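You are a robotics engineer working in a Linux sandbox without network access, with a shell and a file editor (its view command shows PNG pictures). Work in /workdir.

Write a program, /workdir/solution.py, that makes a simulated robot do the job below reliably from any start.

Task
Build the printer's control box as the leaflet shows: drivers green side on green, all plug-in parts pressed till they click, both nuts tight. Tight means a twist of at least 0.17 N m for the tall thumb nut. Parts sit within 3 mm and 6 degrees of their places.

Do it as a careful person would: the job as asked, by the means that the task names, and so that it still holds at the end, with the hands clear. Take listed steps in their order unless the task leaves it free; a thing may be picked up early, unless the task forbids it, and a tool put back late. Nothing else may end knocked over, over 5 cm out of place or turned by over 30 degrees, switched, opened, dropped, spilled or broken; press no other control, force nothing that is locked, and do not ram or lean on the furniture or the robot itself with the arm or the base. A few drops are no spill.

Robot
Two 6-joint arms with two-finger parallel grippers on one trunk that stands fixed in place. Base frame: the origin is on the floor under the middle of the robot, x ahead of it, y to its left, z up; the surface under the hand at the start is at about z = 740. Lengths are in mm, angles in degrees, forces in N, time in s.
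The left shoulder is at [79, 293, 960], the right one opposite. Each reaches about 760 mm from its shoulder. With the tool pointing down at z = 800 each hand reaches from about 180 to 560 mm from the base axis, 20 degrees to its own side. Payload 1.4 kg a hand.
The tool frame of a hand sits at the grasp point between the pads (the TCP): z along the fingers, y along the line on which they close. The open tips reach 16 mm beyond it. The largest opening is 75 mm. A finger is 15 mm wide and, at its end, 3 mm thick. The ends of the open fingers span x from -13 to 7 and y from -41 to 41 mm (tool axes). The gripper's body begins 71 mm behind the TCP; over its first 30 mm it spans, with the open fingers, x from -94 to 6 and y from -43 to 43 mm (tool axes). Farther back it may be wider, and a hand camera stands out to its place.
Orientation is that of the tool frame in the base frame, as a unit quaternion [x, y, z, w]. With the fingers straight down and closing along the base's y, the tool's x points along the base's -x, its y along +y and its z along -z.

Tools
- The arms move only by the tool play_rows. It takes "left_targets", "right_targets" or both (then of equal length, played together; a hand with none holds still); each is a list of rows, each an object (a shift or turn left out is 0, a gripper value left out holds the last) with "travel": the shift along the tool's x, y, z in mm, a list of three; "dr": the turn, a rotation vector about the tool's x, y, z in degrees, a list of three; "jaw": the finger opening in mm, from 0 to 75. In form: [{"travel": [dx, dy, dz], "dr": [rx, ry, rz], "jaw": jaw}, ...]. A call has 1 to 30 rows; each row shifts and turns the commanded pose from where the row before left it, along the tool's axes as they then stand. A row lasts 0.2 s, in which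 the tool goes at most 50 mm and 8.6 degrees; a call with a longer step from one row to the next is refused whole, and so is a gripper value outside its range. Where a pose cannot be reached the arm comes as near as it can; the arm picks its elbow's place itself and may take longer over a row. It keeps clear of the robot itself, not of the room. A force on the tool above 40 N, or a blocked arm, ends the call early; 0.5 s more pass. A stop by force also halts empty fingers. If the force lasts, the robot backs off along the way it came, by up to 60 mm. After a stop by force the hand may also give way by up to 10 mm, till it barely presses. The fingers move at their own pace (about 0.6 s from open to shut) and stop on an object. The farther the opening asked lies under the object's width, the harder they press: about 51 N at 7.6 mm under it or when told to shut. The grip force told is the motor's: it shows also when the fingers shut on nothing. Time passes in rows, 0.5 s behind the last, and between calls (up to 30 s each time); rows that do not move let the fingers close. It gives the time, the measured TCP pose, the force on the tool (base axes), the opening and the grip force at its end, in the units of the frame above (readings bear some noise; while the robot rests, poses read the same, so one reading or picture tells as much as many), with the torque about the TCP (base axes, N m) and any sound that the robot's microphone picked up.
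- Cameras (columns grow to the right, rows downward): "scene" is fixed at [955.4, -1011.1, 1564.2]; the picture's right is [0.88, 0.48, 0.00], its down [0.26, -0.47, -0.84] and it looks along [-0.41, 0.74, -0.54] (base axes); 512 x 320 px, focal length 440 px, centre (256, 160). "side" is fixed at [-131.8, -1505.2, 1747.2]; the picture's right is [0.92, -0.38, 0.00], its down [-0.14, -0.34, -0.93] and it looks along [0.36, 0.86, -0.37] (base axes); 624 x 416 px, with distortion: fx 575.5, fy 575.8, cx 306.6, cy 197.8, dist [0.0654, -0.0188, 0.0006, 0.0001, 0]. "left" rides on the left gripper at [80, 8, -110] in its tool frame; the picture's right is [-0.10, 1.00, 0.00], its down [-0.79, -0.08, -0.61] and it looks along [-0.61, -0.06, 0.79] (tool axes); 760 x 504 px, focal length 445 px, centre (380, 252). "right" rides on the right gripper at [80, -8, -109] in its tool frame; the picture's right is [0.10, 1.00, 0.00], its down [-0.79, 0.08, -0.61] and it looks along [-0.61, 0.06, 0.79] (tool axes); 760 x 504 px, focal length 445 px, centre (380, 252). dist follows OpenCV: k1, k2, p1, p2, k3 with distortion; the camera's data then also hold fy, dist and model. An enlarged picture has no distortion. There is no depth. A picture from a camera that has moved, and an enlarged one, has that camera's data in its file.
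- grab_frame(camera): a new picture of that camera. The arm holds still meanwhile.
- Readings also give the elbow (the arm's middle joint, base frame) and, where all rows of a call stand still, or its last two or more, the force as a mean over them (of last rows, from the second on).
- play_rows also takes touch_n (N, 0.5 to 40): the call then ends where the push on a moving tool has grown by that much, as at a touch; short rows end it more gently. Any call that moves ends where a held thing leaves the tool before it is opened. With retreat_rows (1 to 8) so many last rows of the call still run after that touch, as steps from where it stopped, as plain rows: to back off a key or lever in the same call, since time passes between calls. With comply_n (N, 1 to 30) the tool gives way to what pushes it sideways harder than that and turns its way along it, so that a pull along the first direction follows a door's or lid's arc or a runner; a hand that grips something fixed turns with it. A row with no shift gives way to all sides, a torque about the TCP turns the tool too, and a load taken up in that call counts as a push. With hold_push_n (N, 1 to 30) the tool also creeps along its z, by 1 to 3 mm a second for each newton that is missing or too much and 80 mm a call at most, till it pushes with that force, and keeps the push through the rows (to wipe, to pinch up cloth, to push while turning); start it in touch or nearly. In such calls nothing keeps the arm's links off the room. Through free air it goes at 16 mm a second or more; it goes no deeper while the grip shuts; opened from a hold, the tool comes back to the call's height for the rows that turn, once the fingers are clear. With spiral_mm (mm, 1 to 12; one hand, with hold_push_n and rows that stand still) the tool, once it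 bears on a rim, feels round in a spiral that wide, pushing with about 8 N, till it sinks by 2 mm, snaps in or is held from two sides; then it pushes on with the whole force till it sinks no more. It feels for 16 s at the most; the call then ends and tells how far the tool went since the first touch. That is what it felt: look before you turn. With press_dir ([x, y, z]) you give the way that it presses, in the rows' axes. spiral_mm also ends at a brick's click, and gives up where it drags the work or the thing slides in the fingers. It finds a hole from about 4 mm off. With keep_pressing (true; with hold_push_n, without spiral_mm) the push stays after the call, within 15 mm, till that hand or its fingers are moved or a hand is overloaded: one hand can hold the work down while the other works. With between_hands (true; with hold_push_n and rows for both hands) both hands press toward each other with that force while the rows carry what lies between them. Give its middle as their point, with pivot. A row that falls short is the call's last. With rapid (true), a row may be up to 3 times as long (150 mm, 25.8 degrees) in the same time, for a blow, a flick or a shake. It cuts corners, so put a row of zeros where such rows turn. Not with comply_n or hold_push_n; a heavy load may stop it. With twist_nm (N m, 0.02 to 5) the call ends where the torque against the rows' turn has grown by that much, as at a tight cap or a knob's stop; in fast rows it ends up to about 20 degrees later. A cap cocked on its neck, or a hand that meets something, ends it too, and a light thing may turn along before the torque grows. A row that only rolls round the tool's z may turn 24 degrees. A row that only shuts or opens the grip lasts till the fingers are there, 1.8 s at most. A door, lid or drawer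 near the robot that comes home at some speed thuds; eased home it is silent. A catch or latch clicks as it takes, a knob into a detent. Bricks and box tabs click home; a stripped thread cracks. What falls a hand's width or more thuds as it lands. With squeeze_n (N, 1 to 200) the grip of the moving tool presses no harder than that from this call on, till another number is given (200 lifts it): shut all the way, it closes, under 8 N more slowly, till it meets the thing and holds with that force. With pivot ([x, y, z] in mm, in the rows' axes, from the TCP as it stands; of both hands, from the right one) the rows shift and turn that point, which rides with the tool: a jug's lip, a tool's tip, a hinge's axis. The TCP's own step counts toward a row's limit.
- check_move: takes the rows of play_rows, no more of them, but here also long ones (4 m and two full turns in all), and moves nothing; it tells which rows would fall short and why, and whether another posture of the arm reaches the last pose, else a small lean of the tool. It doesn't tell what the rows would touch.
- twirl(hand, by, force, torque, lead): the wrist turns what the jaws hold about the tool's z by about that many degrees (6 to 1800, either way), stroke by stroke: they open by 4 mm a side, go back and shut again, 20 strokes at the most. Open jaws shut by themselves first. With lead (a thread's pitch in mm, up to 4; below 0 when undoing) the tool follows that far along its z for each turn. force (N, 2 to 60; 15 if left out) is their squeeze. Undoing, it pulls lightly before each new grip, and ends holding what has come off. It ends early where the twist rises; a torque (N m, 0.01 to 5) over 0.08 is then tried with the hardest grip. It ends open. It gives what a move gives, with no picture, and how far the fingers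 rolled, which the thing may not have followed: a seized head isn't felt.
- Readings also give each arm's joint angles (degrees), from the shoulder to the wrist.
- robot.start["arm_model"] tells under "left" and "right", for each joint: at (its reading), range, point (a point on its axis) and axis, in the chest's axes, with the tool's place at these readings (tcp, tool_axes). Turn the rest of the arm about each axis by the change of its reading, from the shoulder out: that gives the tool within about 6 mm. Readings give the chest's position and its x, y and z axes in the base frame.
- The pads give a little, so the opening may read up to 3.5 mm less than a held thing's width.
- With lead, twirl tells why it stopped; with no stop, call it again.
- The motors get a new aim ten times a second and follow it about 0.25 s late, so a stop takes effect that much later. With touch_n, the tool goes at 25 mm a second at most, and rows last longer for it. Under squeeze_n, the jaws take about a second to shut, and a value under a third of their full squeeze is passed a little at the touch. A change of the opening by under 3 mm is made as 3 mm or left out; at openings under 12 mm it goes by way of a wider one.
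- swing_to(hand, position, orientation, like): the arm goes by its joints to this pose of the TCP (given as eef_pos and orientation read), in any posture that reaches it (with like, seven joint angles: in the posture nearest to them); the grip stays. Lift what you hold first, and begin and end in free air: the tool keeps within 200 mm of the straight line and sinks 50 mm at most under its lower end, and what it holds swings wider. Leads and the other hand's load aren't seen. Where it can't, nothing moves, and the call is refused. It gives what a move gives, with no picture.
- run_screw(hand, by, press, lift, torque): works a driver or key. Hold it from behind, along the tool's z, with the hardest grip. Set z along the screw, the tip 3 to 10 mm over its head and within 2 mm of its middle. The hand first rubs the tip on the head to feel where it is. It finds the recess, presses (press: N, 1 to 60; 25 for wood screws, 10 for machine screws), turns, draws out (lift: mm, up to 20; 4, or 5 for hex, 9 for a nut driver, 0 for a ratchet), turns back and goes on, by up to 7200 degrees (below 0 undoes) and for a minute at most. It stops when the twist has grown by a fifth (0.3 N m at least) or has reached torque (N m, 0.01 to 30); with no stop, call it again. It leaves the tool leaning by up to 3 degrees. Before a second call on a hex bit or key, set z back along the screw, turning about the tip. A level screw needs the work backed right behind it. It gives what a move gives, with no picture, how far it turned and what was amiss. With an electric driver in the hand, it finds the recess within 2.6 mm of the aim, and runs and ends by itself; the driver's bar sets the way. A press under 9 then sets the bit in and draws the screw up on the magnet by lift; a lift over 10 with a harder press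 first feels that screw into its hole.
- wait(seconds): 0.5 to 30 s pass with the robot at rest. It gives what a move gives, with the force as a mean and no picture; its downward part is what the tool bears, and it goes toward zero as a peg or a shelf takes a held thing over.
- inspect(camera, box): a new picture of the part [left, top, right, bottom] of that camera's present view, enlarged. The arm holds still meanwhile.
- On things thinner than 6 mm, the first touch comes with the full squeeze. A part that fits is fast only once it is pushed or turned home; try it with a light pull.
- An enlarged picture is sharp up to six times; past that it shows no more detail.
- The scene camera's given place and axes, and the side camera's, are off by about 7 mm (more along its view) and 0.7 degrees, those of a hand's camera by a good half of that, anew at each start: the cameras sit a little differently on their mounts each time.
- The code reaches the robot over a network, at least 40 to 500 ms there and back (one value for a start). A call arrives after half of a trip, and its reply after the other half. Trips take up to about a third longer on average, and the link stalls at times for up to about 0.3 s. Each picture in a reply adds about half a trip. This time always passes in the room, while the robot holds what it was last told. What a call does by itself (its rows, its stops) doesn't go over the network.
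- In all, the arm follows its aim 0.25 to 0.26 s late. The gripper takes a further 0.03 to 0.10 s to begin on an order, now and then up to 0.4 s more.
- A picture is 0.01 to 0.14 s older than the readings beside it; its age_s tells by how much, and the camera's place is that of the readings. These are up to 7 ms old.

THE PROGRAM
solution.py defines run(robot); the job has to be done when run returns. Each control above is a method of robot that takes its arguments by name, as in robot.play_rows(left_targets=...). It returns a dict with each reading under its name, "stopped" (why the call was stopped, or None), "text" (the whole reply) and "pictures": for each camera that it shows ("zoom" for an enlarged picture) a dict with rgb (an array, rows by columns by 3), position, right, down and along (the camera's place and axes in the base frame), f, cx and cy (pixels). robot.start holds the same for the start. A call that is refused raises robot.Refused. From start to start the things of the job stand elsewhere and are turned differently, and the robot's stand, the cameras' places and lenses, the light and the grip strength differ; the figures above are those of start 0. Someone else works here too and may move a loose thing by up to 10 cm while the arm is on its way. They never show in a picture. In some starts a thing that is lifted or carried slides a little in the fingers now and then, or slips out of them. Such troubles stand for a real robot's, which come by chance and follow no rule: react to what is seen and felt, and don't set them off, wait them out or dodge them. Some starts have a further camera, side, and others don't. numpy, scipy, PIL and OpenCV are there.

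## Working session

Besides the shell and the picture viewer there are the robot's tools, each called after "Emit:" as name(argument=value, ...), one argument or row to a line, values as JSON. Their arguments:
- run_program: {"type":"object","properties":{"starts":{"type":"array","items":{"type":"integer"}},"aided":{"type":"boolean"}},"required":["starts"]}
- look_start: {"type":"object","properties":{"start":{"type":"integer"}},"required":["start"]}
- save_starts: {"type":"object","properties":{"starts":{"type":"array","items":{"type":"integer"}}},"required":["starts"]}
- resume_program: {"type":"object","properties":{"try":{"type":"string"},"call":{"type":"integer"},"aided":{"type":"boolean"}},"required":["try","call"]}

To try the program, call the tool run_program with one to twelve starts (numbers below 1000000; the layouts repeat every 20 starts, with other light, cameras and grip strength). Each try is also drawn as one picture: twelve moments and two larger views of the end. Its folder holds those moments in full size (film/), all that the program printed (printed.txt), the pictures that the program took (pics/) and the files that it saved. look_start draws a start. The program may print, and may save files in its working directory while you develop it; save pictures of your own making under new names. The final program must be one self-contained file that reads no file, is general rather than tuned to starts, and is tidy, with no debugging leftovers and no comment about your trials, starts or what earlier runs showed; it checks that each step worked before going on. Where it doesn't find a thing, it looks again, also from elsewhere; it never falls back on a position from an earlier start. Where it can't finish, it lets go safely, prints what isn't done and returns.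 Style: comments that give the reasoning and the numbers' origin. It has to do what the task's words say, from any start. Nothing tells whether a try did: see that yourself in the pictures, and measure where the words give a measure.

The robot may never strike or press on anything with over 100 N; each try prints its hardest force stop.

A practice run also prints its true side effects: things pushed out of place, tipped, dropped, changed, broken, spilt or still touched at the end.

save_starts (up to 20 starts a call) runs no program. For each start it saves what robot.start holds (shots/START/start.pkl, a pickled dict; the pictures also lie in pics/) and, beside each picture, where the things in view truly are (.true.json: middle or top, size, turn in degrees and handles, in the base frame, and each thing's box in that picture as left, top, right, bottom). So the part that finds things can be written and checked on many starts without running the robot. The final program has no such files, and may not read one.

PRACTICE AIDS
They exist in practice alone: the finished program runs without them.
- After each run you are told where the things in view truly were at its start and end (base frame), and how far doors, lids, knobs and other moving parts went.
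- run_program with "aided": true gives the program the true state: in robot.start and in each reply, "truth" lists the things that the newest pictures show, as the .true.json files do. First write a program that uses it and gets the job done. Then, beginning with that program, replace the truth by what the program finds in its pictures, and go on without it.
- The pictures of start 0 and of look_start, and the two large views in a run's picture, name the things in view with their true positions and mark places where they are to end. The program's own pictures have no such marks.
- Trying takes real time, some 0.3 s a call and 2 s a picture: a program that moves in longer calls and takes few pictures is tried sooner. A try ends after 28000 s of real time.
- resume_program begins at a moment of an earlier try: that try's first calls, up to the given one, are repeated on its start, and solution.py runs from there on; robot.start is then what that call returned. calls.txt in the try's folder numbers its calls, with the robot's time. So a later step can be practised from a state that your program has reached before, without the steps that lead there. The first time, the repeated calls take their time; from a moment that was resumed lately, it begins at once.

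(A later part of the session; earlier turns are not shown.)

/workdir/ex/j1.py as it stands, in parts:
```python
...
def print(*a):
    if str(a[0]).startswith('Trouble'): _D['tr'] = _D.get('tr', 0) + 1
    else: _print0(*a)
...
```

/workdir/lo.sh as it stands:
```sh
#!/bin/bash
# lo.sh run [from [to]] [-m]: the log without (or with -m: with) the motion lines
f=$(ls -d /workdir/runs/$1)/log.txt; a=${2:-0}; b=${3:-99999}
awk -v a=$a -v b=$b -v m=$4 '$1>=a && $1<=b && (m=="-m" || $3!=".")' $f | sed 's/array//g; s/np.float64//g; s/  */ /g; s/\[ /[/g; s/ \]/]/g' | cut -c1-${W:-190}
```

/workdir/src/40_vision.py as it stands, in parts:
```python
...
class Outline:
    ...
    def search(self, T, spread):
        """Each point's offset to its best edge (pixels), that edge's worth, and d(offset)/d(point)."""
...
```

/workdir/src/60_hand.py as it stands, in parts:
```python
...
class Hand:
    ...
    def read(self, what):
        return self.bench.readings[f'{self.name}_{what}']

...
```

```bash
cd /workdir; cat src/50_parts.py; grep -h "peck . fuse" runs/031_start409/log.txt | sed 's/  */ /g' | cut -c1-120 | tail -16
```

```text
# ---------------------------------------------------------------------------
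# The gripper and the parts. Sizes that the task doesn't give are measured in enlarged pictures.
# ---------------------------------------------------------------------------

# The fingertips reach this far beyond the TCP.
TIP = 16
# A finger's cross sections: z, least x, and the inner and outer y beyond half the opening.
SECTIONS = [(TIP, -4.8, -0.2, 1.9), (14.8, -6.3, -0.2, 2.4), (7, -13.1, 0, 3.8), (-10, -28, 0.5, 6.8),
            (-34.5, -51, 2.4, 17.2), (-58, -94, 5.6, 27.4), (-71, -94, 5.6, 27.4)]


def finger_solids(opening, play=0):
    """Both fingers in the tool's frame; with play, all that they sweep in opening by that much a side."""
    rings = [[[x, opening / 2 + y, z] for x in (least, 5.8 if z == TIP else 6.84 + z / 97)
              for y in (inner, outer + play)] for z, least, inner, outer in SECTIONS]
    return [(BLACK, np.vstack(rings[a:b]) * [1, side, 1])
            for side in (1, -1) for a, b in ((0, 3), (2, 4), (3, 5), (4, 7))]


@functools.lru_cache(None)
def fingers(opening):
    """The fingers and their rail, as the cameras see them."""
    return Shape(finger_solids(opening) + [box(BLACK, (-94, 16), 150, (-100, -64))], step=2)


@functools.lru_cache(None)
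def gripper(opening, play=0):
    """Fingers, body, wrist and camera, for clearances. Its skin is a cloud of points, each with the
    slack that it needs: an error of aim grows with the distance from the fingertips."""
    solids = finger_solids(opening, play) + [box(BLACK, (-94, 6), 86, (-170, -71)),
                                             box(BLACK, (6, 64), 30, (-135, -100)),
                                             box(BLACK, (62, 98), 46, (-128, -92))]
    shape = Shape(solids, step=50)
    skin = [(a + b) / 2 for _, corners in solids for a, b in itertools.combinations_with_replacement(corners, 2)]
    skin = np.array(skin)
    away = norm(skin - TIP * Z, axis=1) - opening / 2
    keep = np.unique((skin / (1.5 + 0.15 * away[:, None])).round() * 1000 + (away[:, None] // 12), axis=0,
                     return_index=True)[1]
    shape.skin, shape.slack = skin[keep], 0.08 * np.maximum(away[keep] - 10, 0)
    return shape


STAND = Shape([box(BLACK, (-100, PLATE[0]), 860, PLATE[1:])], step=500)


class Grasp:
    """The tool's pose in a part's frame, the part's width there, and how far the fingertips overlap it."""

    def __init__(self, T, width, depth=4, cost=0):
        self.T, self.width, self.depth, self.cost = T, width, depth, cost

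    def at(self, T):
        """The same grip, with the tool at another pose."""
        return Grasp(T, self.width, cost=self.cost)

    def likeness(self, other):
        """From 0 to 1: how far the fingers come to the same spots, and from the same side."""
        near = norm(carry(self.T, 12 * Z) - carry(other.T, 12 * Z)) < 4
        return (abs(self.T[:3, 1] @ other.T[:3, 1]) > 0.8) * (near + np.exp(-(gap(self.T, other.T)[1] / 25) ** 2)) / 2


class Kind:
    """What is known of one kind of part. In its own frame it stands as it does when built in.

    colours, area  tell its spot in a picture (mm2).
    grips          are (closing axis, width, point between the pads, how far the tips pass it, cost).
    foot, entry    a corner of what has to find its holes, and how high the part rests if that misses.
    caught         is how far it has sunk from there once it has surely found them.
    twins, mimics  are turns that change nothing, and turns that change little.
    handed         it would go in either way round, but only one is right.
    bulk           is a coarse shape for clearances.
    lean           is how far (degrees) the tool may lean in setting the part in its place.
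    phases         are the turns about its axis in which a lobed, otherwise round part may show.
    least          is the edge quality that a true fit has at the least; more edges, more chance hits.
    """

    def __init__(self, name, solids, colours, area, grips, foot=(0, 0, 0), entry=0, caught=2.7, twins=(), mimics=(),
                 handed=False, bulk=None, lean=33, phases=(0,), least=0.25, **drawing):
        self.name, self.colours, self.area, self.grips = name, colours, area, grips
        self.feet, self.entry = np.array([[x, y, 1] for x in (-1, 1) for y in (-1, 1)]) * foot, entry
        self.twins, self.mimics, self.handed = [np.eye(4), *twins], mimics, handed
        self.caught, self.lean, self.least = caught, lean, least
        self.looks = [Shape([(colour, carry(spin(degrees * Z), corners)) for colour, corners in solids], **drawing)
                      for degrees in phases]
        self.shape = self.looks[0]
        self.bulk = Shape(bulk or solids, step=3)
        self.templates = Templates(self.shape)
        self.small = bool(self.shape.radius < LARGE)
        # About how high its middle lies over the table; most parts lie on a board of 6 mm.
        self.rise = 6 + min(self.shape.radius / 3, 20)

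    def accepts(self, found):
        """Deep shade and glare spoil the colours, so good edges make up for some of those."""
        more = found.quality - self.least
        return more > 0 and found.agreement > 0.48 - min(2 * more, 0.25) and found.count > 20

    def overlap(self, T, width, within):
        """How far the fingertips, with the tool at T, have passed what the part has at both pads,
        which are that wide apart. It is 0 if a pad has nothing within so many millimetres."""
        x, y, z = carry(inv(T), self.bulk.points).T
        pads = [(x < 7.5) & (x > z - 21.5) & (np.abs(side * y - width / 2) < within) for side in (1, -1)]
        return TIP - max(z[pad].min(initial=TIP) for pad in pads)

    def pinched(self, grasp):
        """The grasp as the shut pads leave it: they centre the part and line it up."""
        T = grasp.T @ shift(12 * Z)
        axis = max((*np.eye(3), *-np.eye(3)), key=lambda axis: axis @ T[:3, 1])
        point = next(point for _, width, point, _, _ in self.grips if width == grasp.width)
        T = pose(align(T[:3, 1], axis) @ T[:3, :3], T[:3, 3] + axis * ((point - T[:3, 3]) @ axis))
        return grasp.at(T @ shift(-12 * Z))

    def grasps(self):
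        """Each grip from all sides, 15 degrees apart, where the fingers touch nothing else of the part."""
        found = []
        for (axis, width, point, depth, cost), side, degrees in itertools.product(
                self.grips, (1, -1), range(0, 360, 15)):
            along = turn(axis * degrees) @ np.roll(axis, 1)
            T = pose(np.c_[np.cross(side * axis, along), side * axis, along], point) @ shift([-1, 0, depth - TIP])
            hand = gripper(width + 1)
            if min(self.bulk.clearance(carry(T, hand.skin + Z)).min(),
                   hand.clearance(carry(inv(T), self.bulk.points) - Z).min()) > 0:
                found.append(Grasp(T, width, depth, cost))
        return found


def flip(axis, height=0):
    """Half a turn about an axis through (0, 0, height)."""
    return shift(height * Z) @ spin(180 * axis) @ shift(-height * Z)


# A driver's two rows of pins (2.54 mm pitch), the x of its four bays on the card, the card's holes,
# and the x of the case's studs.
ROWS = ((-6.35, GREEN), (6.35, BLACK))
BAYS = (-42, -14, 14, 42)
HOLES = list(itertools.product((-59, 59), (-35, 35)))
STUDS = (-86, 86)
# A grip of this cost or more shows the part too poorly for setting it in.
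IN_PASSING = 14

# The small parts have their origin where they meet their socket's top.
DRIVER = Kind(
    'motor driver',
    [box(PURPLE, 15.45, 20.3, (2.46, 4.08)), box(BLUE, 12.95, 13.87, (4.1, 6.1))]
    + [box(BLUE, around(2.99 * k, 1), 13.87, (6.1, 16.9)) for k in range(-2, 3)]
    + [box(colour, around(x, 2.75), 20.3, z) for x, colour in ROWS for z in ((0, 2.46), (4.08, 4.64))]
    + [box(GOLD, around(x, 0.73), around(2.54 * (k - 3.5), 0.73), (-6.05, 0)) for x, _ in ROWS for k in range(8)],
    (BLUE, PURPLE), (40, 2000),
    [(X, 12.95, (0, 0, 12), 4, 0), (Y, 13.87, (0, 0, 12), 4, 0),
     (X, 15.45, (0, 0, 0), 4.5, 0), (Y, 20.3, (0, 0, 0), 4.5, 0)],
    foot=(6.35, 8.9, -6.05), entry=6.05, mimics=[flip(Z)], handed=True,
    bulk=[box(BLUE, 12.95, 13.87, (4.1, 16.9)), box(PURPLE, 15.45, 20.3, (0, 4.6)), box(GOLD, 13.4, 18.5, (-6.05, 0))])

TERMINAL = Kind(
    'terminal block',
    [box(ORANGE, 21.8, 11.1, (0, 14.05), 0.65),
     (ORANGE, np.vstack([box(0, 20.35, 7.1, (-6.55, 0))[1], box(0, 19.3, 6.05, (-7.55, 0))[1][::2]]))]
    + [box(GREY, around(5.08 * (k - 1.5), 3.44), around(y, 0.2), around(5.53, 5.2))
       for k in range(4) for y in (-5.55, 5.55)]
    + [rod(GREY, 5.08 * (k - 1.5), 0, (3.4, 13.95), (3.4, 14.15), sides=12) for k in range(4)],
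    (ORANGE,), (60, 1200),
    # Held by its long faces it shows end-on to the camera, which then can't tell well how it leans.
    [(X, 21.8, (0, 0, 9.5), 4, 0), (Y, 11.1, (0, 0, 9.5), 4, 3), (X, 21.8, (0, 0, 0), 4, 0), (Y, 11.1, (0, 0, 0), 4, 4),
     (Z, 21.6, (0, 0, 3.25), 4, IN_PASSING)],
    foot=(9.7, 3, -7.55), entry=7.55, twins=[flip(Z)], mimics=[flip(X, 3.25)],
    bulk=[box(ORANGE, 21.8, 11.1, (0, 14.05)), box(ORANGE, 20.35, 7.1, (-7.55, 0))])

FUSE = Kind(
    'fuse',
    [box(RED, 19, 5, (0, 12.4), 0.4)] + [box(GREY, around(x, 5.3), 0.7, (-6.55, 0)) for x in (-4.68, 4.68)],
    (RED,), (25, 700),
    [(X, 19, (0, 0, 8), 3, 0), (X, 19, (0, 0, 1), 3, 0), (Y, 5, (0, 0, 8.5), 3.5, IN_PASSING),
     (Y, 5, (0, 0, 1), 3, IN_PASSING + 1), (Z, 18.95, (0, 0, 2.9), 3, IN_PASSING + 10)],
    foot=(7.3, 0, -6.55), entry=6.55, caught=1.3, twins=[flip(Z)], mimics=[flip(X, 6.2)],
    bulk=[box(RED, 19, 5, (0, 12.4)), box(GREY, 14.7, 0.7, (-6.55, 0))], least=0.22, sheen=[(GREY, GREEN)])

# The knob has ten lobes; every other one of them together make a convex solid.
KNOB = np.array([turn((lobe + a) * Z) @ [11.5 + 0.5 * np.cos(np.radians(10 * a)) - bevel, 0, z]
                 for lobe in range(0, 360, 72) for a in (-9, -4, 4, 9)
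                 for bevel, z in ((0.5, 31), (0, 31.5), (0, 41), (1, 42))])
NUT = Kind(
    'thumb nut',
    [rod(GOLD, 0, 0, (13, 0), (14, 0.5), (14, 32), sides=24), (GREY, KNOB), (GREY, KNOB @ turn(36 * Z)),
     rod(BLACK, 0, 0, (7, -0.1), (7, 42.1))],
    (GOLD,), (60, 1000),
    [(axis, width, (0, 0, z), depth, 0)
     for axis in (X, Y) for width, z, depth in ((14, 7, 5), (14, 21, 5), (24, 36, 6))],
    entry=9, caught=1.3, twins=[spin(degrees * Z) for degrees in range(30, 360, 30)],
    mimics=[spin(12 * Z), spin(24 * Z)],
    bulk=[rod(GOLD, 0, 0, (14, 0), (14, 31), sides=12), rod(GREY, 0, 0, (24, 31), (24, 42), sides=12)],
    phases=(0, -12, 12), sheen=[(GOLD, OLIVE)])

# The card has its origin on top of its board. A thin plate on each socket draws the socket's mouth.
SOCKETS = ([(colour, bay + x, 22, 4.2, 22, 2.5, 20.5) for bay in BAYS for x, colour in ROWS]
           + [(ORANGE, -38, -22, 24.2, 11.2, 22.2, 9.2), (BLACK, 38, -20, 21.3, 7.9, 16.7, 3.2)])
SOCKET_TOP = 8.5
CARD = Kind(
    'card',
    [box(GREEN, 128, 80, (-1.6, 0))]
    + [box(colour, around(x, w), around(y, d), (0, SOCKET_TOP - 0.06)) for colour, x, y, w, d, _, _ in SOCKETS]
    + [box(colour, around(x, w), around(y, d), (8.3, SOCKET_TOP)) for colour, x, y, _, _, w, d in SOCKETS]
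    + [rod(GREY, bay, 22, (6.1, 4.9), (6.1, 5.2)) for bay in BAYS]
    + [box(BLACK, around(3.14 * k, 1.24), around(-12, 19.7), (0, 15.9)) for k in range(-3, 4)]
    + [rod(GREY, x, y, (4.4, -0.1), (4.4, 0.06), sides=12) for x, y in HOLES],
    (GREEN,), (2500, 20000),
    [(X, 20.1, (0, -12, 9), 4, 0), (Y, 19.7, (0, -12, 9), 4, 3)],
    foot=(59, 35, -1.6), entry=6,
    bulk=[box(GREEN, 128, 80, (-1.6, 0)), box(BLACK, 101, around(22, 22), (0, SOCKET_TOP)),
          box(BLACK, 20.1, around(-12, 19.7), (0, 15.9))]
    + [box(colour, around(x, w), around(y, d), (0, SOCKET_TOP)) for colour, x, y, w, d, _, _ in SOCKETS[-2:]],
    lean=48, least=0.3, step=1.5, sheen=[(GREEN, GLARE)])

HOOD = Kind(
    'hood',
    [box(TEAL, 144, 96, (0, 34), 0.6), box(BLACK, 40, 40, (32, 46), 1.4), rod(GREY, 0, 0, (11.6, 45.9), (11.6, 46.1))]
    + [box(BLACK, around(side * x, 2), 60, (33.9, 34.1)) for side in (-1, 1) for x in range(34, 59, 6)]
    + [rod(TEAL, x, 0, (22, 0), (22, 6), sides=24) for x in STUDS],
    (TEAL,), (4000, 40000),
    [(axis, 40, (0, 0, z), 3, cost + more) for axis, cost in ((X, 0), (Y, 3)) for z, more in ((39, 0), (41.5, 1))],
    foot=(86, 0, 0), entry=15, caught=7.5, twins=[flip(Z)],
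    bulk=[box(TEAL, 144, 96, (0, 34)), box(BLACK, 40, 40, (34, 45.5)), box(TEAL, 194, 22, (0, 6))],
    lean=48, least=0.36, step=2, upright=True, sheen=[(TEAL, GLARE)])

# The case has its origin on the table, and is known by its yellow bar.
RIM = 14
CASE = Kind(
    'case',
    [box(GREY, 144, 96, (2, 6)), box(GOLD, 60, (-57, -48), (2, 12), 0.4)]
    + [box(GREY, 144, (45 * s, 48 * s), (6, RIM)) for s in (-1, 1)]
    + [box(GREY, (69 * s, 72 * s), 90, (6, RIM)) for s in (-1, 1)]
    + [box(GREY, (72 * s, 98 * s), 24, (2, RIM)) for s in (-1, 1)]
    + [rod(UNKNOWN, x, 0, (6, RIM), (6, 28), (4, 29)) for x in STUDS]
    + [rod(GREY, x, y, (8, 6), (8, 12)) for x, y in HOLES]
    + [rod(GOLD, x, y, (3.15, 12), (3.15, 16.5), (1.5, 18), sides=12) for x, y in HOLES],
    (GOLD,), (200, 1500),
    [(Y, 24, (x, 0, 9), 4, 0) for x in (-88, 88)],
    bulk=[box(BLACK, 144, (-57, 48), (0, RIM)), box(BLACK, 196, 24, (0, RIM))]
    + [box(GREY, around(x, 6), 6, (RIM, 29)) for x in STUDS],
    lean=48, least=0.38, step=1.5, upright=True)

# The leaflet's steps in their order: which part goes on which, and its seat there.
CARD_SEAT, HOOD_SEAT, NUT_SEATS = shift(13.6 * Z), shift(RIM * Z), [shift([x, 0, 6]) for x in STUDS]
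STEPS = ([(CARD, CASE, CARD_SEAT)]
         + [(DRIVER, CARD, shift([bay, 22, SOCKET_TOP])) for bay in BAYS]
         + [(TERMINAL, CARD, shift([-38, -22, SOCKET_TOP])), (FUSE, CARD, shift([38, -20, SOCKET_TOP]))]
         + [(HOOD, CASE, HOOD_SEAT)]
         + [(NUT, HOOD, seat) for seat in NUT_SEATS])
 740 1433 peck 2 fuse 0.2 5.4 off [-0.1 0.2 5.4] [-0.4 -0.1 -0.2] votes 0.00
 751 1454 peck 2 fuse 0.2 5.5 off [-0.1 0.2 5.5] [-0.4 -0.1 -0.2] votes 0.00
 764 1480 peck 2 fuse 0.2 5.3 off [0. 0.2 5.3] [ 0.1 0.2 -0. ] votes 0.00
 775 1501 peck 2 fuse 0.2 5.5 off [0. 0.2 5.5] [-0.1 0.2 -0. ] votes 0.00
 787 1525 peck 2 fuse 0.2 5.6 off [0.1 0.2 5.5] [-0.5 0.2 -0. ] votes 0.00
 798 1549 peck 2 fuse 0.3 5.8 off [-0. 0.2 5.7] [ 0.6 -0.4 -0.2] votes 0.00
 815 1583 peck 2 fuse 0.3 5.6 off [0.1 0.5 5.5] [-1.7 0.3 -0.1] votes 0.00
 826 1608 peck 2 fuse 0.3 5.6 off [0.1 0.2 5.5] [ 0. -0.2 0.1] votes 0.00
 847 1651 peck 3 fuse 0.3 5.4 off [-0.4 0.4 5.3] [-2.5 -1.2 0.2] votes 0.00
 860 1679 peck 4 fuse 0.3 5.5 off [-0.3 0.1 5.5] [ 0.5 -0.2 -0.3] votes 0.00
 907 1771 peck 0 fuse 0.3 5.9 off [0.1 0.4 5.9] [-0.5 0.2 0.1] votes 0.00
 918 1796 peck 1 fuse 0.4 5.8 off [-0. 0.3 5.8] [ 0.1 -0.3 0.3] votes 0.00
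 936 1829 peck 2 fuse 0.3 5.9 off [-0.1 0.4 5.8] [-1.3 -0.4 0.2] votes 0.00
 947 1854 peck 2 fuse 0.4 6.0 off [0. 0.4 5.9] [ 0.4 -0.3 -0.1] votes 0.00
 959 1880 peck 2 fuse 0.4 5.9 off [0.1 0.4 5.9] [0.1 0.2 0.1] votes 0.00
 978 1916 peck 2 fuse 0.4 5.8 off [0.1 0.6 5.8] [-2.2 -0.2 0.1] votes 0.00
```

```bash
cd /workdir; W=200 ./lo.sh 031_start409 696 728 -m | cut -c1-200; cat > /tmp/pk.py <<'E'
import glob,re,collections,numpy as np
out=collections.defaultdict(list)
for f in sorted(glob.glob('runs/02[6-9]*/log.txt')+glob.glob('runs/031*/log.txt')):
    L=open(f).read().splitlines()
    for i,l in enumerate(L):
        m=re.search(r'peck (\d+) (\D+) ([\d.]+) (-?[\d.]+)',l)
        if m:
            ok='inserted' in L[i+1]
            out[m[2],ok].append((float(m[3]),float(m[4])))
for k,v in sorted(out.items()):
    v=np.array(v); h,e=np.histogram(v[:,1],bins=np.arange(-1,14,0.5))
    print(k,len(v),' '.join('%.1f:%d'%(a,b) for a,b in zip(e,h) if b))
E
python3 /tmp/pk.py
```

```text
 696 1350 measure r fuse OK q0.46 a0.93 n36 moved(tool) [0.1 0. -0.] [0. 0.3 -0.] vs truth [3.5 -0.5 -0.3] yaw -120/60 tilt 1/0 
 697 1350 measure r card OK q0.45 a0.86 n467 moved(tool) [0.4 -0.2 0.] [0.1 0. 0.1] vs truth [3.4 -0.8 -0.] yaw -120/-120 tilt 1/0 
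 697 1350 aim 3 2.0 off [-1.9 0.5 11.7] [0.2 0.2 -0.]
 698 1354 . r 2 d [-1. 1.9 1.9] at [358.2 26.2 796.8] F [0.1 0.7 0.1] w 18.0 
 698 1354 aim 3 0.3 off [-0.3 -0.1 10.2] [0.1 -0.1 0.]
 699 1354 measure r fuse OK q0.36 a0.93 n46 moved(tool) [-0. -0. 0.] [-0. 0.1 0.] vs truth [2.2 -0.6 0.2] yaw -120/60 tilt 1/0 
 700 1354 measure r card OK q0.45 a0.86 n467 moved(tool) [-0.6 -0.1 -0.1] [-0.1 -0.1 -0.2] vs truth [2.9 -0.4 -0.1] yaw -120/-120 tilt 1/0 
 700 1354 aim 3 0.6 off [-0.3 0.4 10.2] [0.3 0. -0.1]
 701 1360 . r 8 d [0 0 0] {'hold_push_n': 4, 'press_dir': [-0.24478199319690983, 0.012381429761244381, 0.9694990850968428]} at [358.3 25.6 791.8] F [-1.9 1.2 4.7] w 18.0 
 702 1360 measure r fuse OK q0.34 a0.87 n36 moved(tool) [0. 0. 0.] [0. -0. -0.] vs truth [3.4 -1.2 0.1] yaw -120/60 tilt 1/0 
 703 1360 measure r card OK q0.41 a0.87 n464 moved(tool) [0.8 0.4 0.4] [-0. 0.1 0.] vs truth [2.5 -1.1 -0.3] yaw -120/-119 tilt 1/0 
 703 1360 peck 0 fuse 0.2 5.4 off [-0.1 0.1 5.4] [0.4 -0. -0.2] votes 0.00
 704 1367 . r 2 d [2.3 -0.1 -7.8] at [358.3 25.6 794.1] F [-0.6 0.1 -0.9] w 18.0 
 705 1368 . r 2 d [1.8 0.2 -5.6] at [358.6 25.2 801.1] F [-0.4 -0.2 0.4] w 18.0 
 706 1368 measure r fuse OK q0.35 a0.94 n46 moved(tool) [0. -0. -0.1] [0. 0.4 -0.] vs truth [2.6 -0.5 0.6] yaw -120/60 tilt 1/0 
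 707 1368 measure r card BAD q0.25 a0.81 n459 moved(tool) [-1.2 -0.3 -1.7] [-0.5 0.3 0.2] vs truth [1.3 0.9 -3.9] yaw -120/-120 tilt 1/8 
 707 1368 aim 7 0.4 off [-0.1 0.3 14.8] [0.4 0.2 -0.1]
 708 1374 . r 2 d [-0.9 0.1 2.4] at [358.5 25.4 799.8] F [0.8 1.9 -0.5] w 18.0 
 708 1374 aim 5.7 0.2 off [-0.2 -0. 13.5] [0.1 0.2 -0.3]
 709 1376 . r 2 d [-0.7 0.2 2.5] at [358.4 25.6 799.4] F [-0.4 1.3 -0.7] w 18.0 
 709 1376 aim 4.4 0.3 off [-0.2 -0.2 13.1] [0. -0.1 0.1]
 710 1377 . r 2 d [-0.8 0.3 3.4] at [358.1 25.5 795.9] F [-0.3 0.3 0.7] w 18.0 
 710 1377 aim 3.1000000000000005 0.5 off [0. -0.5 9.6] [-0.2 -0. -0.2]
 711 1377 measure r fuse OK q0.33 a0.86 n46 moved(tool) [0. -0. -0.] [0. -0.3 -0.] vs truth [2.9 -1.1 0.4] yaw -120/60 tilt 1/1 
 712 1377 measure r card OK q0.35 a0.84 n441 moved(tool) [-0.3 0.1 -2.9] [-0.5 -1.4 0.3] vs truth [2.6 -0.8 0.4] yaw -120/-120 tilt 2/3 
 712 1377 aim 3.1000000000000005 0.7 off [0.1 0.6 6.2] [1. 0.4 0.3]
 713 1385 . r 8 d [0 0 0] {'hold_push_n': 4, 'press_dir': [-0.23095982259741504, 0.01118695442367881, 0.9728989733762148]} at [358.2 25. 791.7] F [-1.6 1.9 4.3] w 18.0 
 714 1385 measure r fuse OK q0.37 a0.81 n36 moved(tool) [0. 0. 0.] [-0. -0.2 0.] vs truth [3.1 -0.7 0.2] yaw -120/60 tilt 2/1 
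 715 1385 measure r card OK q0.42 a0.87 n438 moved(tool) [0.1 0.4 2.8] [0.5 1.5 -0.1] vs truth [3.1 -1.5 -0.3] yaw -120/-120 tilt 1/0 
 715 1385 peck 1 fuse 0.2 5.4 off [-0.1 0.3 5.4] [-0.6 -0. 0.] votes 0.00
 716 1391 . r 2 d [2.2 -0.1 -7.8] at [358.3 25.1 793.7] F [1.7 0.7 -0.2] w 18.0 
 717 1393 . r 2 d [1.2 1.3 -6.] at [357.5 25.3 799.9] F [0.6 -0.2 1.] w 18.0 
 718 1393 measure r fuse OK q0.33 a0.90 n46 moved(tool) [-0.1 -0. -0.] [0. 0.4 -0.] vs truth [2.3 -0.3 1.4] yaw -120/60 tilt 1/1 
 719 1393 measure r card BAD q0.24 a0.81 n480 moved(tool) [-1.5 0.3 -3.8] [0.3 -0.1 -0.3] vs truth [0.9 0.3 -1.] yaw -120/-120 tilt 1/7 
 719 1393 aim 7 1.4 off [-1.2 -0.6 13.6] [-0.2 -0. 0.2]
 720 1399 . r 2 d [0.1 1.2 1.5] at [356.7 25.4 799.] F [0.9 2.5 0.2] w 18.0 
 720 1399 aim 5.7 1.7 off [-1. -1.3 12.7] [-0.1 0.2 0.3]
 721 1400 . r 2 d [0.7 0.9 2.] at [357.2 24.8 799.5] F [-0.6 -0.7 -0.2] w 18.0 
 721 1400 aim 4.4 0.8 off [-0.6 -0.5 13.2] [0. 0. 0.2]
 722 1401 . r 2 d [-0.5 0.6 3.6] at [357.8 22.9 796.1] F [-0.2 -0.5 0.4] w 18.0 
 722 1401 aim 3.1000000000000005 1.3 off [0.8 1. 9.9] [0. -0.1 0.]
 723 1403 . r 2 d [-1. -0.8 0.] at [357.3 23.7 796.3] F [0.1 -0.5 0.7] w 18.0 
 723 1403 aim 3 0.4 off [0.4 0.1 10.] [0. -0.1 0.]
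 724 1403 measure r fuse OK q0.33 a0.87 n46 moved(tool) [0. 0. 0.] [0. -0.3 -0.] vs truth [2.2 -1. -0.3] yaw -120/60 tilt 1/1 
 725 1403 measure r card BAD q0.29 a0.82 n465 moved(tool) [-0.4 1.1 -1.1] [-0.4 -0.5 0.1] vs truth [2. -0.2 -1.4] yaw -120/-120 tilt 1/4 
 725 1403 aim 3 0.4 off [0.4 0.1 10.] [-0.3 -0.1 0.]
 726 1410 . r 8 d [0 0 0] {'hold_push_n': 4, 'press_dir': [-0.2370231715337322, 0.010688117459866288, 0.9714452019034602]} at [357.8 23.2 791.9] F [-3.1 0.5 4.6] w 18.0 
 727 1410 measure r fuse OK q0.37 a0.85 n36 moved(tool) [0. 0. 0.] [-0. -0.2 0.] vs truth [2.8 -1.7 0.3] yaw -120/60 tilt 1/0 
 728 1410 measure r card OK q0.42 a0.86 n470 moved(tool) [0.8 1.9 0.2] [-0. -0.1 -0.1] vs truth [2.8 -1.6 -0.3] yaw -120/-120 tilt 1/0 
 728 1410 peck 2 fuse 0.2 5.5 off [-0.1 0.2 5.5] [0. -0.3 -0.] votes 0.00
('card', False) 2 5.0:1 7.0:1
('card', True) 40 0.0:7 0.5:21 1.0:12
('fuse', False) 21 5.0:5 5.5:14 6.0:2
('fuse', True) 42 -1.0:2 -0.5:1 0.5:1 2.0:1 3.0:10 3.5:10 4.0:6 4.5:9 5.0:2
('hood', False) 1 13.0:1
('hood', True) 40 -1.0:4 -0.5:9 0.0:6 0.5:3 1.0:6 1.5:5 2.0:2 2.5:3
('motor driver', False) 30 5.0:2 5.5:13 6.0:12 6.5:2 7.5:1
('motor driver', True) 144 0.5:8 1.0:89 1.5:39 2.0:5 2.5:2 3.0:1
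('terminal block', False) 2 6.5:1 7.5:1
('terminal block', True) 36 -0.5:3 0.0:2 0.5:11 1.0:12 1.5:2 2.0:1 2.5:4 3.0:1
('thumb nut', False) 24 5.5:2 7.5:4 8.0:5 8.5:7 9.0:4 10.0:2
('thumb nut', True) 71 2.5:1 6.0:9 6.5:23 7.0:31 7.5:7
```

```bash
cd /workdir; for f in runs/02[2-9]*/log.txt runs/031*/log.txt; do n=$(grep -c "peck . fuse" $f); if [ $n -gt 1 ] && [ $n -lt 15 ]; then echo == $f; grep -E "peck . fuse|inserted fuse|fuse does not" $f | sed 's/  */ /g' | cut -c1-100; fi; done; grep -c Trouble runs/030_*/printed.txt; grep Trouble runs/030_start1017/printed.txt
```

```text
== runs/022_start0/log.txt
 722 1280 peck 0 fuse 2.0 5.9 off [1.9 0.4 5.8] [-0.3 -0.5 0.1] votes 0.00
 748 1314 peck 0 fuse 2.4 5.7 off [1.3 2. 5.6] [ 0.1 -0.6 0.1] votes 0.00
 760 1332 peck 0 fuse 0.8 4.7 off [0.7 0.4 4.7] [-1.4 -0.1 0.4] votes 0.00
 760 1332 == checkpoint 760 inserted fuse
== runs/024_start0/log.txt
 660 1190 peck 0 fuse 1.0 7.3 off [1. 0. 7.2] [ 0.1 0.2 -0.1] votes 0.00
 671 1204 peck 0 fuse 2.3 6.9 off [2.2 0.2 6.9] [-0.1 -0.5 0.1] votes 0.00
 696 1234 peck 0 fuse 0.3 5.8 off [-0.3 -0.1 5.7] [ 0.3 -0.4 -0.2] votes 0.00
 709 1248 peck 1 fuse 0.1 5.6 off [-0.1 -0.1 5.6] [ 0.5 0.1 -0. ] votes 0.00
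 721 1264 peck 2 fuse 0.4 5.3 off [0.3 0.3 5.2] [-3.4 -0.4 -0. ] votes 0.00
 852 1479 TROUBLE the fuse does not find its place
 883 1545 peck 0 fuse 0.6 3.3 off [ 0.5 -0.4 3.3] [ 1. -0.2 0. ] votes 0.00
 883 1545 == checkpoint 883 inserted fuse
== runs/024_start11/log.txt
 711 1566 peck 0 fuse 0.3 5.8 off [0.3 0. 5.7] [-0.4 -0.3 -0. ] votes 0.00
 722 1587 peck 1 fuse 0.2 5.6 off [ 0.2 -0.1 5.6] [-0.1 0.1 -0. ] votes 0.00
== runs/024_start12/log.txt
 576 1011 peck 0 fuse 0.5 7.1 off [0.4 0.3 7.1] [0.3 0.3 0. ] votes 0.00
 590 1032 peck 1 fuse 0.3 4.7 off [-0.2 0.1 4.7] [1. 0.1 0.4] votes 0.00
 590 1032 == checkpoint 590 inserted fuse
== runs/024_start7/log.txt
 710 1310 peck 0 fuse 0.7 6.7 off [ 0.7 -0.1 6.6] [ 0.2 -0.3 -0.3] votes 0.00
 732 1334 peck 1 fuse 1.4 7.2 off [-1.3 0.6 7.2] [-0.1 -0.2 0.3] votes 0.00
 744 1348 peck 1 fuse 1.2 7.4 off [0.6 0.9 7.3] [ 0.6 -1. -0.5] votes 0.00
 768 1377 peck 1 fuse 0.7 7.2 off [0.4 0.6 7.2] [0.1 0.2 0.1] votes 0.00
 794 1408 peck 2 fuse 0.4 7.2 off [0.4 0.2 7.2] [0.1 0.3 0.2] votes 0.00
 806 1422 peck 3 fuse 1.0 7.4 off [-1. 0.5 7.3] [ 0.1 -0.9 0. ] votes 0.00
 819 1440 peck 4 fuse 0.8 7.3 off [0.3 0.7 7.2] [ 0.2 0.3 -0.3] votes 0.00
 832 1455 peck 5 fuse 0.8 7.3 off [-0.7 -0.5 7.3] [ 0.2 -0.2 0.1] votes 0.00
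 857 1486 peck 6 fuse 2.0 6.4 off [ 2. -0.1 6.4] [ 0.1 -0. -0.5] votes 0.00
 868 1502 peck 6 fuse 2.0 6.6 off [ 1.9 -0.1 6.5] [-0. -0.4 -0.2] votes 0.00
 892 1533 peck 6 fuse 1.5 -0.3 off [-0.3 1.5 -0.3] [-0.4 -0.2 -0.1] votes 0.00
 892 1533 == checkpoint 892 inserted fuse
== runs/028_start204/log.txt
 791 1412 peck 0 fuse 0.8 0.6 off [0.2 0.8 0.5] [ 0.1 -0.2 -0.1] votes 0.00
 791 1412 == checkpoint 791 inserted fuse
 798 1427 TROUBLE the fuse does not click
 831 1472 peck 0 fuse 0.6 -0.8 off [-0.5 0. -0.8] [-0.4 0.1 0. ] votes 0.00
 831 1472 == checkpoint 831 inserted fuse
 838 1487 TROUBLE the fuse does not click
 869 1532 peck 0 fuse 0.8 -0.5 off [ 0.2 -0.5 -0.5] [-1.5 0.3 -0.1] votes 0.00
 869 1532 == checkpoint 869 inserted fuse
 876 1547 TROUBLE the fuse does not click
 983 1704 peck 0 fuse 1.1 3.2 off [-0.6 -0.9 3.2] [ 0.3 0.1 -0.1] votes 0.00
 983 1704 == checkpoint 983 inserted fuse
== runs/028_start214/log.txt
 698 1318 peck 0 fuse 1.0 4.5 off [0.7 0.7 4.5] [-0.1 -0.1 0.1] votes 0.00
 698 1318 == checkpoint 698 inserted fuse
 705 1333 TROUBLE the fuse does not click
 724 1358 peck 0 fuse 0.8 4.5 off [-0.2 -0.7 4.5] [-0.7 0. -0.1] votes 0.00
 724 1358 == checkpoint 724 inserted fuse
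== runs/028_start217/log.txt
 577 1190 peck 0 fuse 0.9 4.7 off [ 0.2 -0.8 4.6] [-0.6 0.2 -0. ] votes 0.00
 577 1190 == checkpoint 577 inserted fuse
 584 1206 TROUBLE the fuse does not click
 616 1253 peck 0 fuse 0.8 3.5 off [0.2 0.8 3.5] [-0.1 -0. -0.1] votes 0.00
 616 1253 == checkpoint 616 inserted fuse
== runs/028_start218/log.txt
 578 1046 peck 0 fuse 1.1 5.0 off [-0. -1. 4.9] [-0.6 0.2 0.1] votes 0.00
 578 1046 == checkpoint 578 inserted fuse
 585 1063 TROUBLE the fuse does not click
 604 1090 peck 0 fuse 0.3 3.5 off [-0.1 -0.4 3.5] [0.8 0. 0.1] votes 0.00
 604 1090 == checkpoint 604 inserted fuse
== runs/029_start304/log.txt
 694 1186 peck 0 fuse 1.3 -1.0 off [ 0.4 -0.4 -1.6] [ 1.1 -3.9 5.8] votes 0.00
 694 1186 == checkpoint 694 inserted fuse
 701 1207 TROUBLE the fuse does not click
 868 1486 peck 0 fuse 1.2 4.1 off [ 0.4 -1. 4.1] [-1.1 -0.2 -0.2] votes 0.00
 868 1486 == checkpoint 868 inserted fuse
== runs/029_start306/log.txt
 630 984 peck 0 fuse 0.2 6.2 off [ 0.1 -0.1 6.2] [2.4 0.2 0.2] votes 0.00
 637 994 peck 1 fuse 0.2 5.6 off [-0.1 -0. 5.6] [ 0.9 0.1 -0.3] votes 0.00
 659 1022 peck 2 fuse 0.9 2.3 off [0.7 0.4 2.3] [ 0.7 -0.1 -0.1] votes 0.00
 659 1022 == checkpoint 659 inserted fuse
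runs/030_start1001/printed.txt:43
runs/030_start1002/printed.txt:2
runs/030_start1004/printed.txt:15
runs/030_start1007/printed.txt:10
runs/030_start1010/printed.txt:1
runs/030_start1012/printed.txt:6
runs/030_start1013/printed.txt:24
runs/030_start1014/printed.txt:2
runs/030_start1016/printed.txt:2
runs/030_start1017/printed.txt:13
runs/030_start1018/printed.txt:3
runs/030_start1019/printed.txt:2
Trouble: the motor driver is turned otherwise than it seemed
Trouble: the motor driver slipped in the left hand
Trouble: the motor driver slipped in the right hand
Trouble: the motor driver is turned otherwise than it seemed
Trouble: the motor driver slipped in the right hand
Trouble: the fuse has slid in the left hand
Trouble: the fuse is turned otherwise than it seemed
Trouble: the fuse slipped in the left hand
Trouble: the fuse does not click
Trouble: the fuse does not click
Trouble: the fuse does not click
Trouble: the fuse is turned otherwise than it seemed
Trouble: the fuse does not click
```

```bash
cd /workdir; W=170 ./lo.sh 031_start409 539 580 -m | grep -v "measure . card"; ls runs/031_start409/fits | sed -n 1,400p | grep -E "^0(5[3-9]|60)" | head -30
```

```text
 539 1070 . r 5 d [1.7 -0. -45.] at [315.6 -48.3 844.4] F [0.3 0. -0.5] w 29.7 
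 539 1070 TROUBLE the fuse is turned otherwise than it seemed
 539 1070 pick fuse 42.7 right [323.4 -72.2 742.1] w19 pad[0. -2.5 7.7] a-90
 540 1072 . r 7 d [-6.6 15.4 41.6] at [310.6 -61.6 808.9] F [-0.1 0.3 -0.1] w 29.7 
 541 1074 . r 2 d [-2.2 0.1 5.4] at [309.1 -61.6 803.3] F [-0.2 0. 0.3] w 29.7 
 543 1076 . r 3 d [-1. -2.6 21.2] at [313.2 -60.5 780.2] F [-1. -0.4 0.6] w 29.7 
 544 1078 . r 2 d [1.8 0.4 -2.] at [313.8 -61.5 781.6] F [0.9 -0.7 -0.6] w 29.7 
 545 1078 measure r fuse OK q0.56 a0.97 n128 moved(tool) [1.2 -0.1 -0.8] [-0.1 -0.2 0.1] vs truth [1.4 0.3 -1.8] yaw 52/-127 tilt 102/103 
 546 1080 . r 2 d [1.1 -0.2 13.4] at [320.6 -63.6 771.9] F [-0.8 -0.2 0.9] w 29.7 
 547 1081 . r 2 d [-2.9 2.2 2.3] at [318. -65.1 769.8] F [0.1 -0.1 0.5] w 29.7 
 548 1081 measure r fuse OK q0.49 a0.92 n128 moved(tool) [-0.7 0.6 0.5] [0.3 -0.6 0.2] vs truth [0.5 0.2 -2.4] yaw 52/-127 tilt 101/103 
 549 1082 . r 2 d [-2. 0.1 6.1] at [317.6 -64.8 764.6] F [-1.7 1.1 7.2] w 29.7 
 550 1084 . r 5 d [1.7 -0. -44.9] at [310.5 -59.3 803.8] F [-0.9 0.2 0.] w 29.7 
 550 1084 TROUBLE something is in the way beside the fuse
 550 1084 pick fuse 60.5 right [324.5 -71.8 742.6] w19 pad[0. -2.5 7.7] a-90
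 551 1087 . r 8 d [1.1 0.8 0.4] at [309.6 -60.3 803.7] F [0.9 -0.2 0.8] w 29.7 
 552 1088 . r 1 d [0 0 0] [24.0] at [308.1 -61.4 802.3] F [0.6 -0.2 -1.] w 23.8 
 553 1089 . r 2 d [2. -2.5 -0.8] at [312.4 -59.2 803.9] F [-0.2 -1.4 0.2] w 23.8 
 554 1091 . r 2 d [-0.3 1.9 0.2] at [311.2 -59.6 803.7] F [-0.5 -1.5 -0.1] w 23.8 
 556 1094 . r 3 d [-1. 0. 21.3] at [312.5 -62.4 783.2] F [-0.5 -1.1 0.] w 23.8 
 557 1095 . r 2 d [1.1 -1.7 0.8] at [314.8 -61.2 782.1] F [0.2 0.3 0.4] w 23.8 
 558 1095 measure r fuse OK q0.56 a0.97 n128 moved(tool) [0.1 0.3 0.3] [0.3 -0.7 0.] vs truth [0.8 0.2 -2.9] yaw 53/-127 tilt 101/103 
 559 1097 . r 2 d [0.1 1.1 14.7] at [316.8 -64.1 769.6] F [-0.7 -0.6 1.1] w 23.8 
 560 1098 . r 2 d [-0.1 -0.1 1.8] at [318.2 -65.1 767.4] F [-0.6 -0.8 1.] w 23.8 
 561 1098 measure r fuse OK q0.52 a0.93 n128 moved(tool) [0.3 0.1 0.7] [-0.2 -0.5 -0.] vs truth [1.1 -0.2 -3.5] yaw 53/-127 tilt 101/103 
 562 1100 . r 2 d [-1. 0. 4.9] at [317.9 -65. 764.6] F [-2. 0.4 5.3] w 23.8 
 563 1101 . r 2 d [-0. -0.1 2.3] at [319.2 -66.3 764.4] F [-2.3 2.8 8.6] w 23.8 
 564 1103 . r 1 d [0 0 0] [27.0] at [319.7 -65.5 765.3] F [-0.8 0.7 1.4] w 26.6 
 565 1105 . r 5 d [1.7 -0. -44.9] at [313.7 -60.9 803.2] F [-0.2 -0.3 -0.5] w 26.6 
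 565 1105 TROUBLE something is in the way beside the fuse
 565 1105 pick fuse 70.0 right [325.1 -72.2 741.5] w19 pad[-0. -1. 0.7] a+105
 566 1112 . r 30 d [16.9 -12.2 -44.8] at [325.4 -74.9 850.2] F [-0.1 1.3 -0.4] w 26.6 
 567 1115 . r 8 d [-5.8 -1.2 52.6] at [327.7 -78.9 799.7] F [-0.2 -1.1 0.6] w 26.6 
 568 1116 . r 2 d [-0.1 3.4 1.1] at [330.8 -74.4 798.2] F [0. 0. -0.9] w 26.6 
 569 1117 . r 2 d [-0.2 -2. -0.4] at [329.6 -75.7 797.3] F [0.7 0.1 -0.1] w 26.6 
 571 1120 . r 3 d [-4.2 1.4 22.1] at [334.4 -78.2 775.5] F [-1. -0.5 -0.6] w 26.6 
 572 1121 . r 2 d [2.8 0.2 1.1] at [332.2 -75.8 774.8] F [-0.2 -0.9 0.1] w 26.6 
 573 1121 measure r fuse OK q0.55 a0.98 n110 moved(tool) [2.1 -0.8 -0.6] [0.9 0.1 0.1] vs truth [-1.1 0.5 -1.5] yaw 54/-125 tilt 93/90 
 574 1123 . r 2 d [2.3 -0.6 14.1] at [325.5 -72.8 762.6] F [0.5 -1.3 0.3] w 26.6 
 575 1124 . r 2 d [-2.6 0.6 0.7] at [326.5 -73.5 762.] F [-1.9 -0.2 1.9] w 26.6 
 576 1124 measure r fuse OK q0.59 a0.98 n110 moved(tool) [-1.7 0.3 -0.1] [0.4 1.2 0.3] vs truth [0.4 -0.3 -1.8] yaw 54/-125 tilt 91/90 
 577 1126 . r 2 d [-3.1 1. 5.4] at [326.5 -73.6 761.2] F [0.9 -0.7 9.2] w 26.6 
 578 1128 . r 5 d [-1.3 -1.1 -45.] at [337.2 -78.3 797.3] F [-0.5 -0.3 -0.5] w 26.6 
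 578 1128 TROUBLE something is in the way beside the fuse
 578 1128 pick fuse 77.0 right [324.4 -71.3 741.2] w19 pad[-0. -2.3 8.] a-90
 579 1135 . r 30 d [15.9 10.6 -53.8] at [323.3 -67.6 852.8] F [0.7 0.9 0.4] w 26.6 
 580 1138 . r 9 d [-7.7 0.6 50.7] at [318.9 -65.7 804.4] F [0.4 -0.1 0.] w 26.6 
0532_card.jpg
0533_terminal_block.jpg
0538_fuse.jpg
0542_fuse.jpg
0545_fuse.jpg
0548_fuse.jpg
0555_fuse.jpg
0558_fuse.jpg
0561_fuse.jpg
0570_fuse.jpg
0573_fuse.jpg
0576_fuse.jpg
0582_fuse.jpg
0584_fuse.jpg
0587_fuse.jpg
0594_fuse.jpg
0597_fuse.jpg
0600_fuse.jpg
0608_fuse.jpg
```

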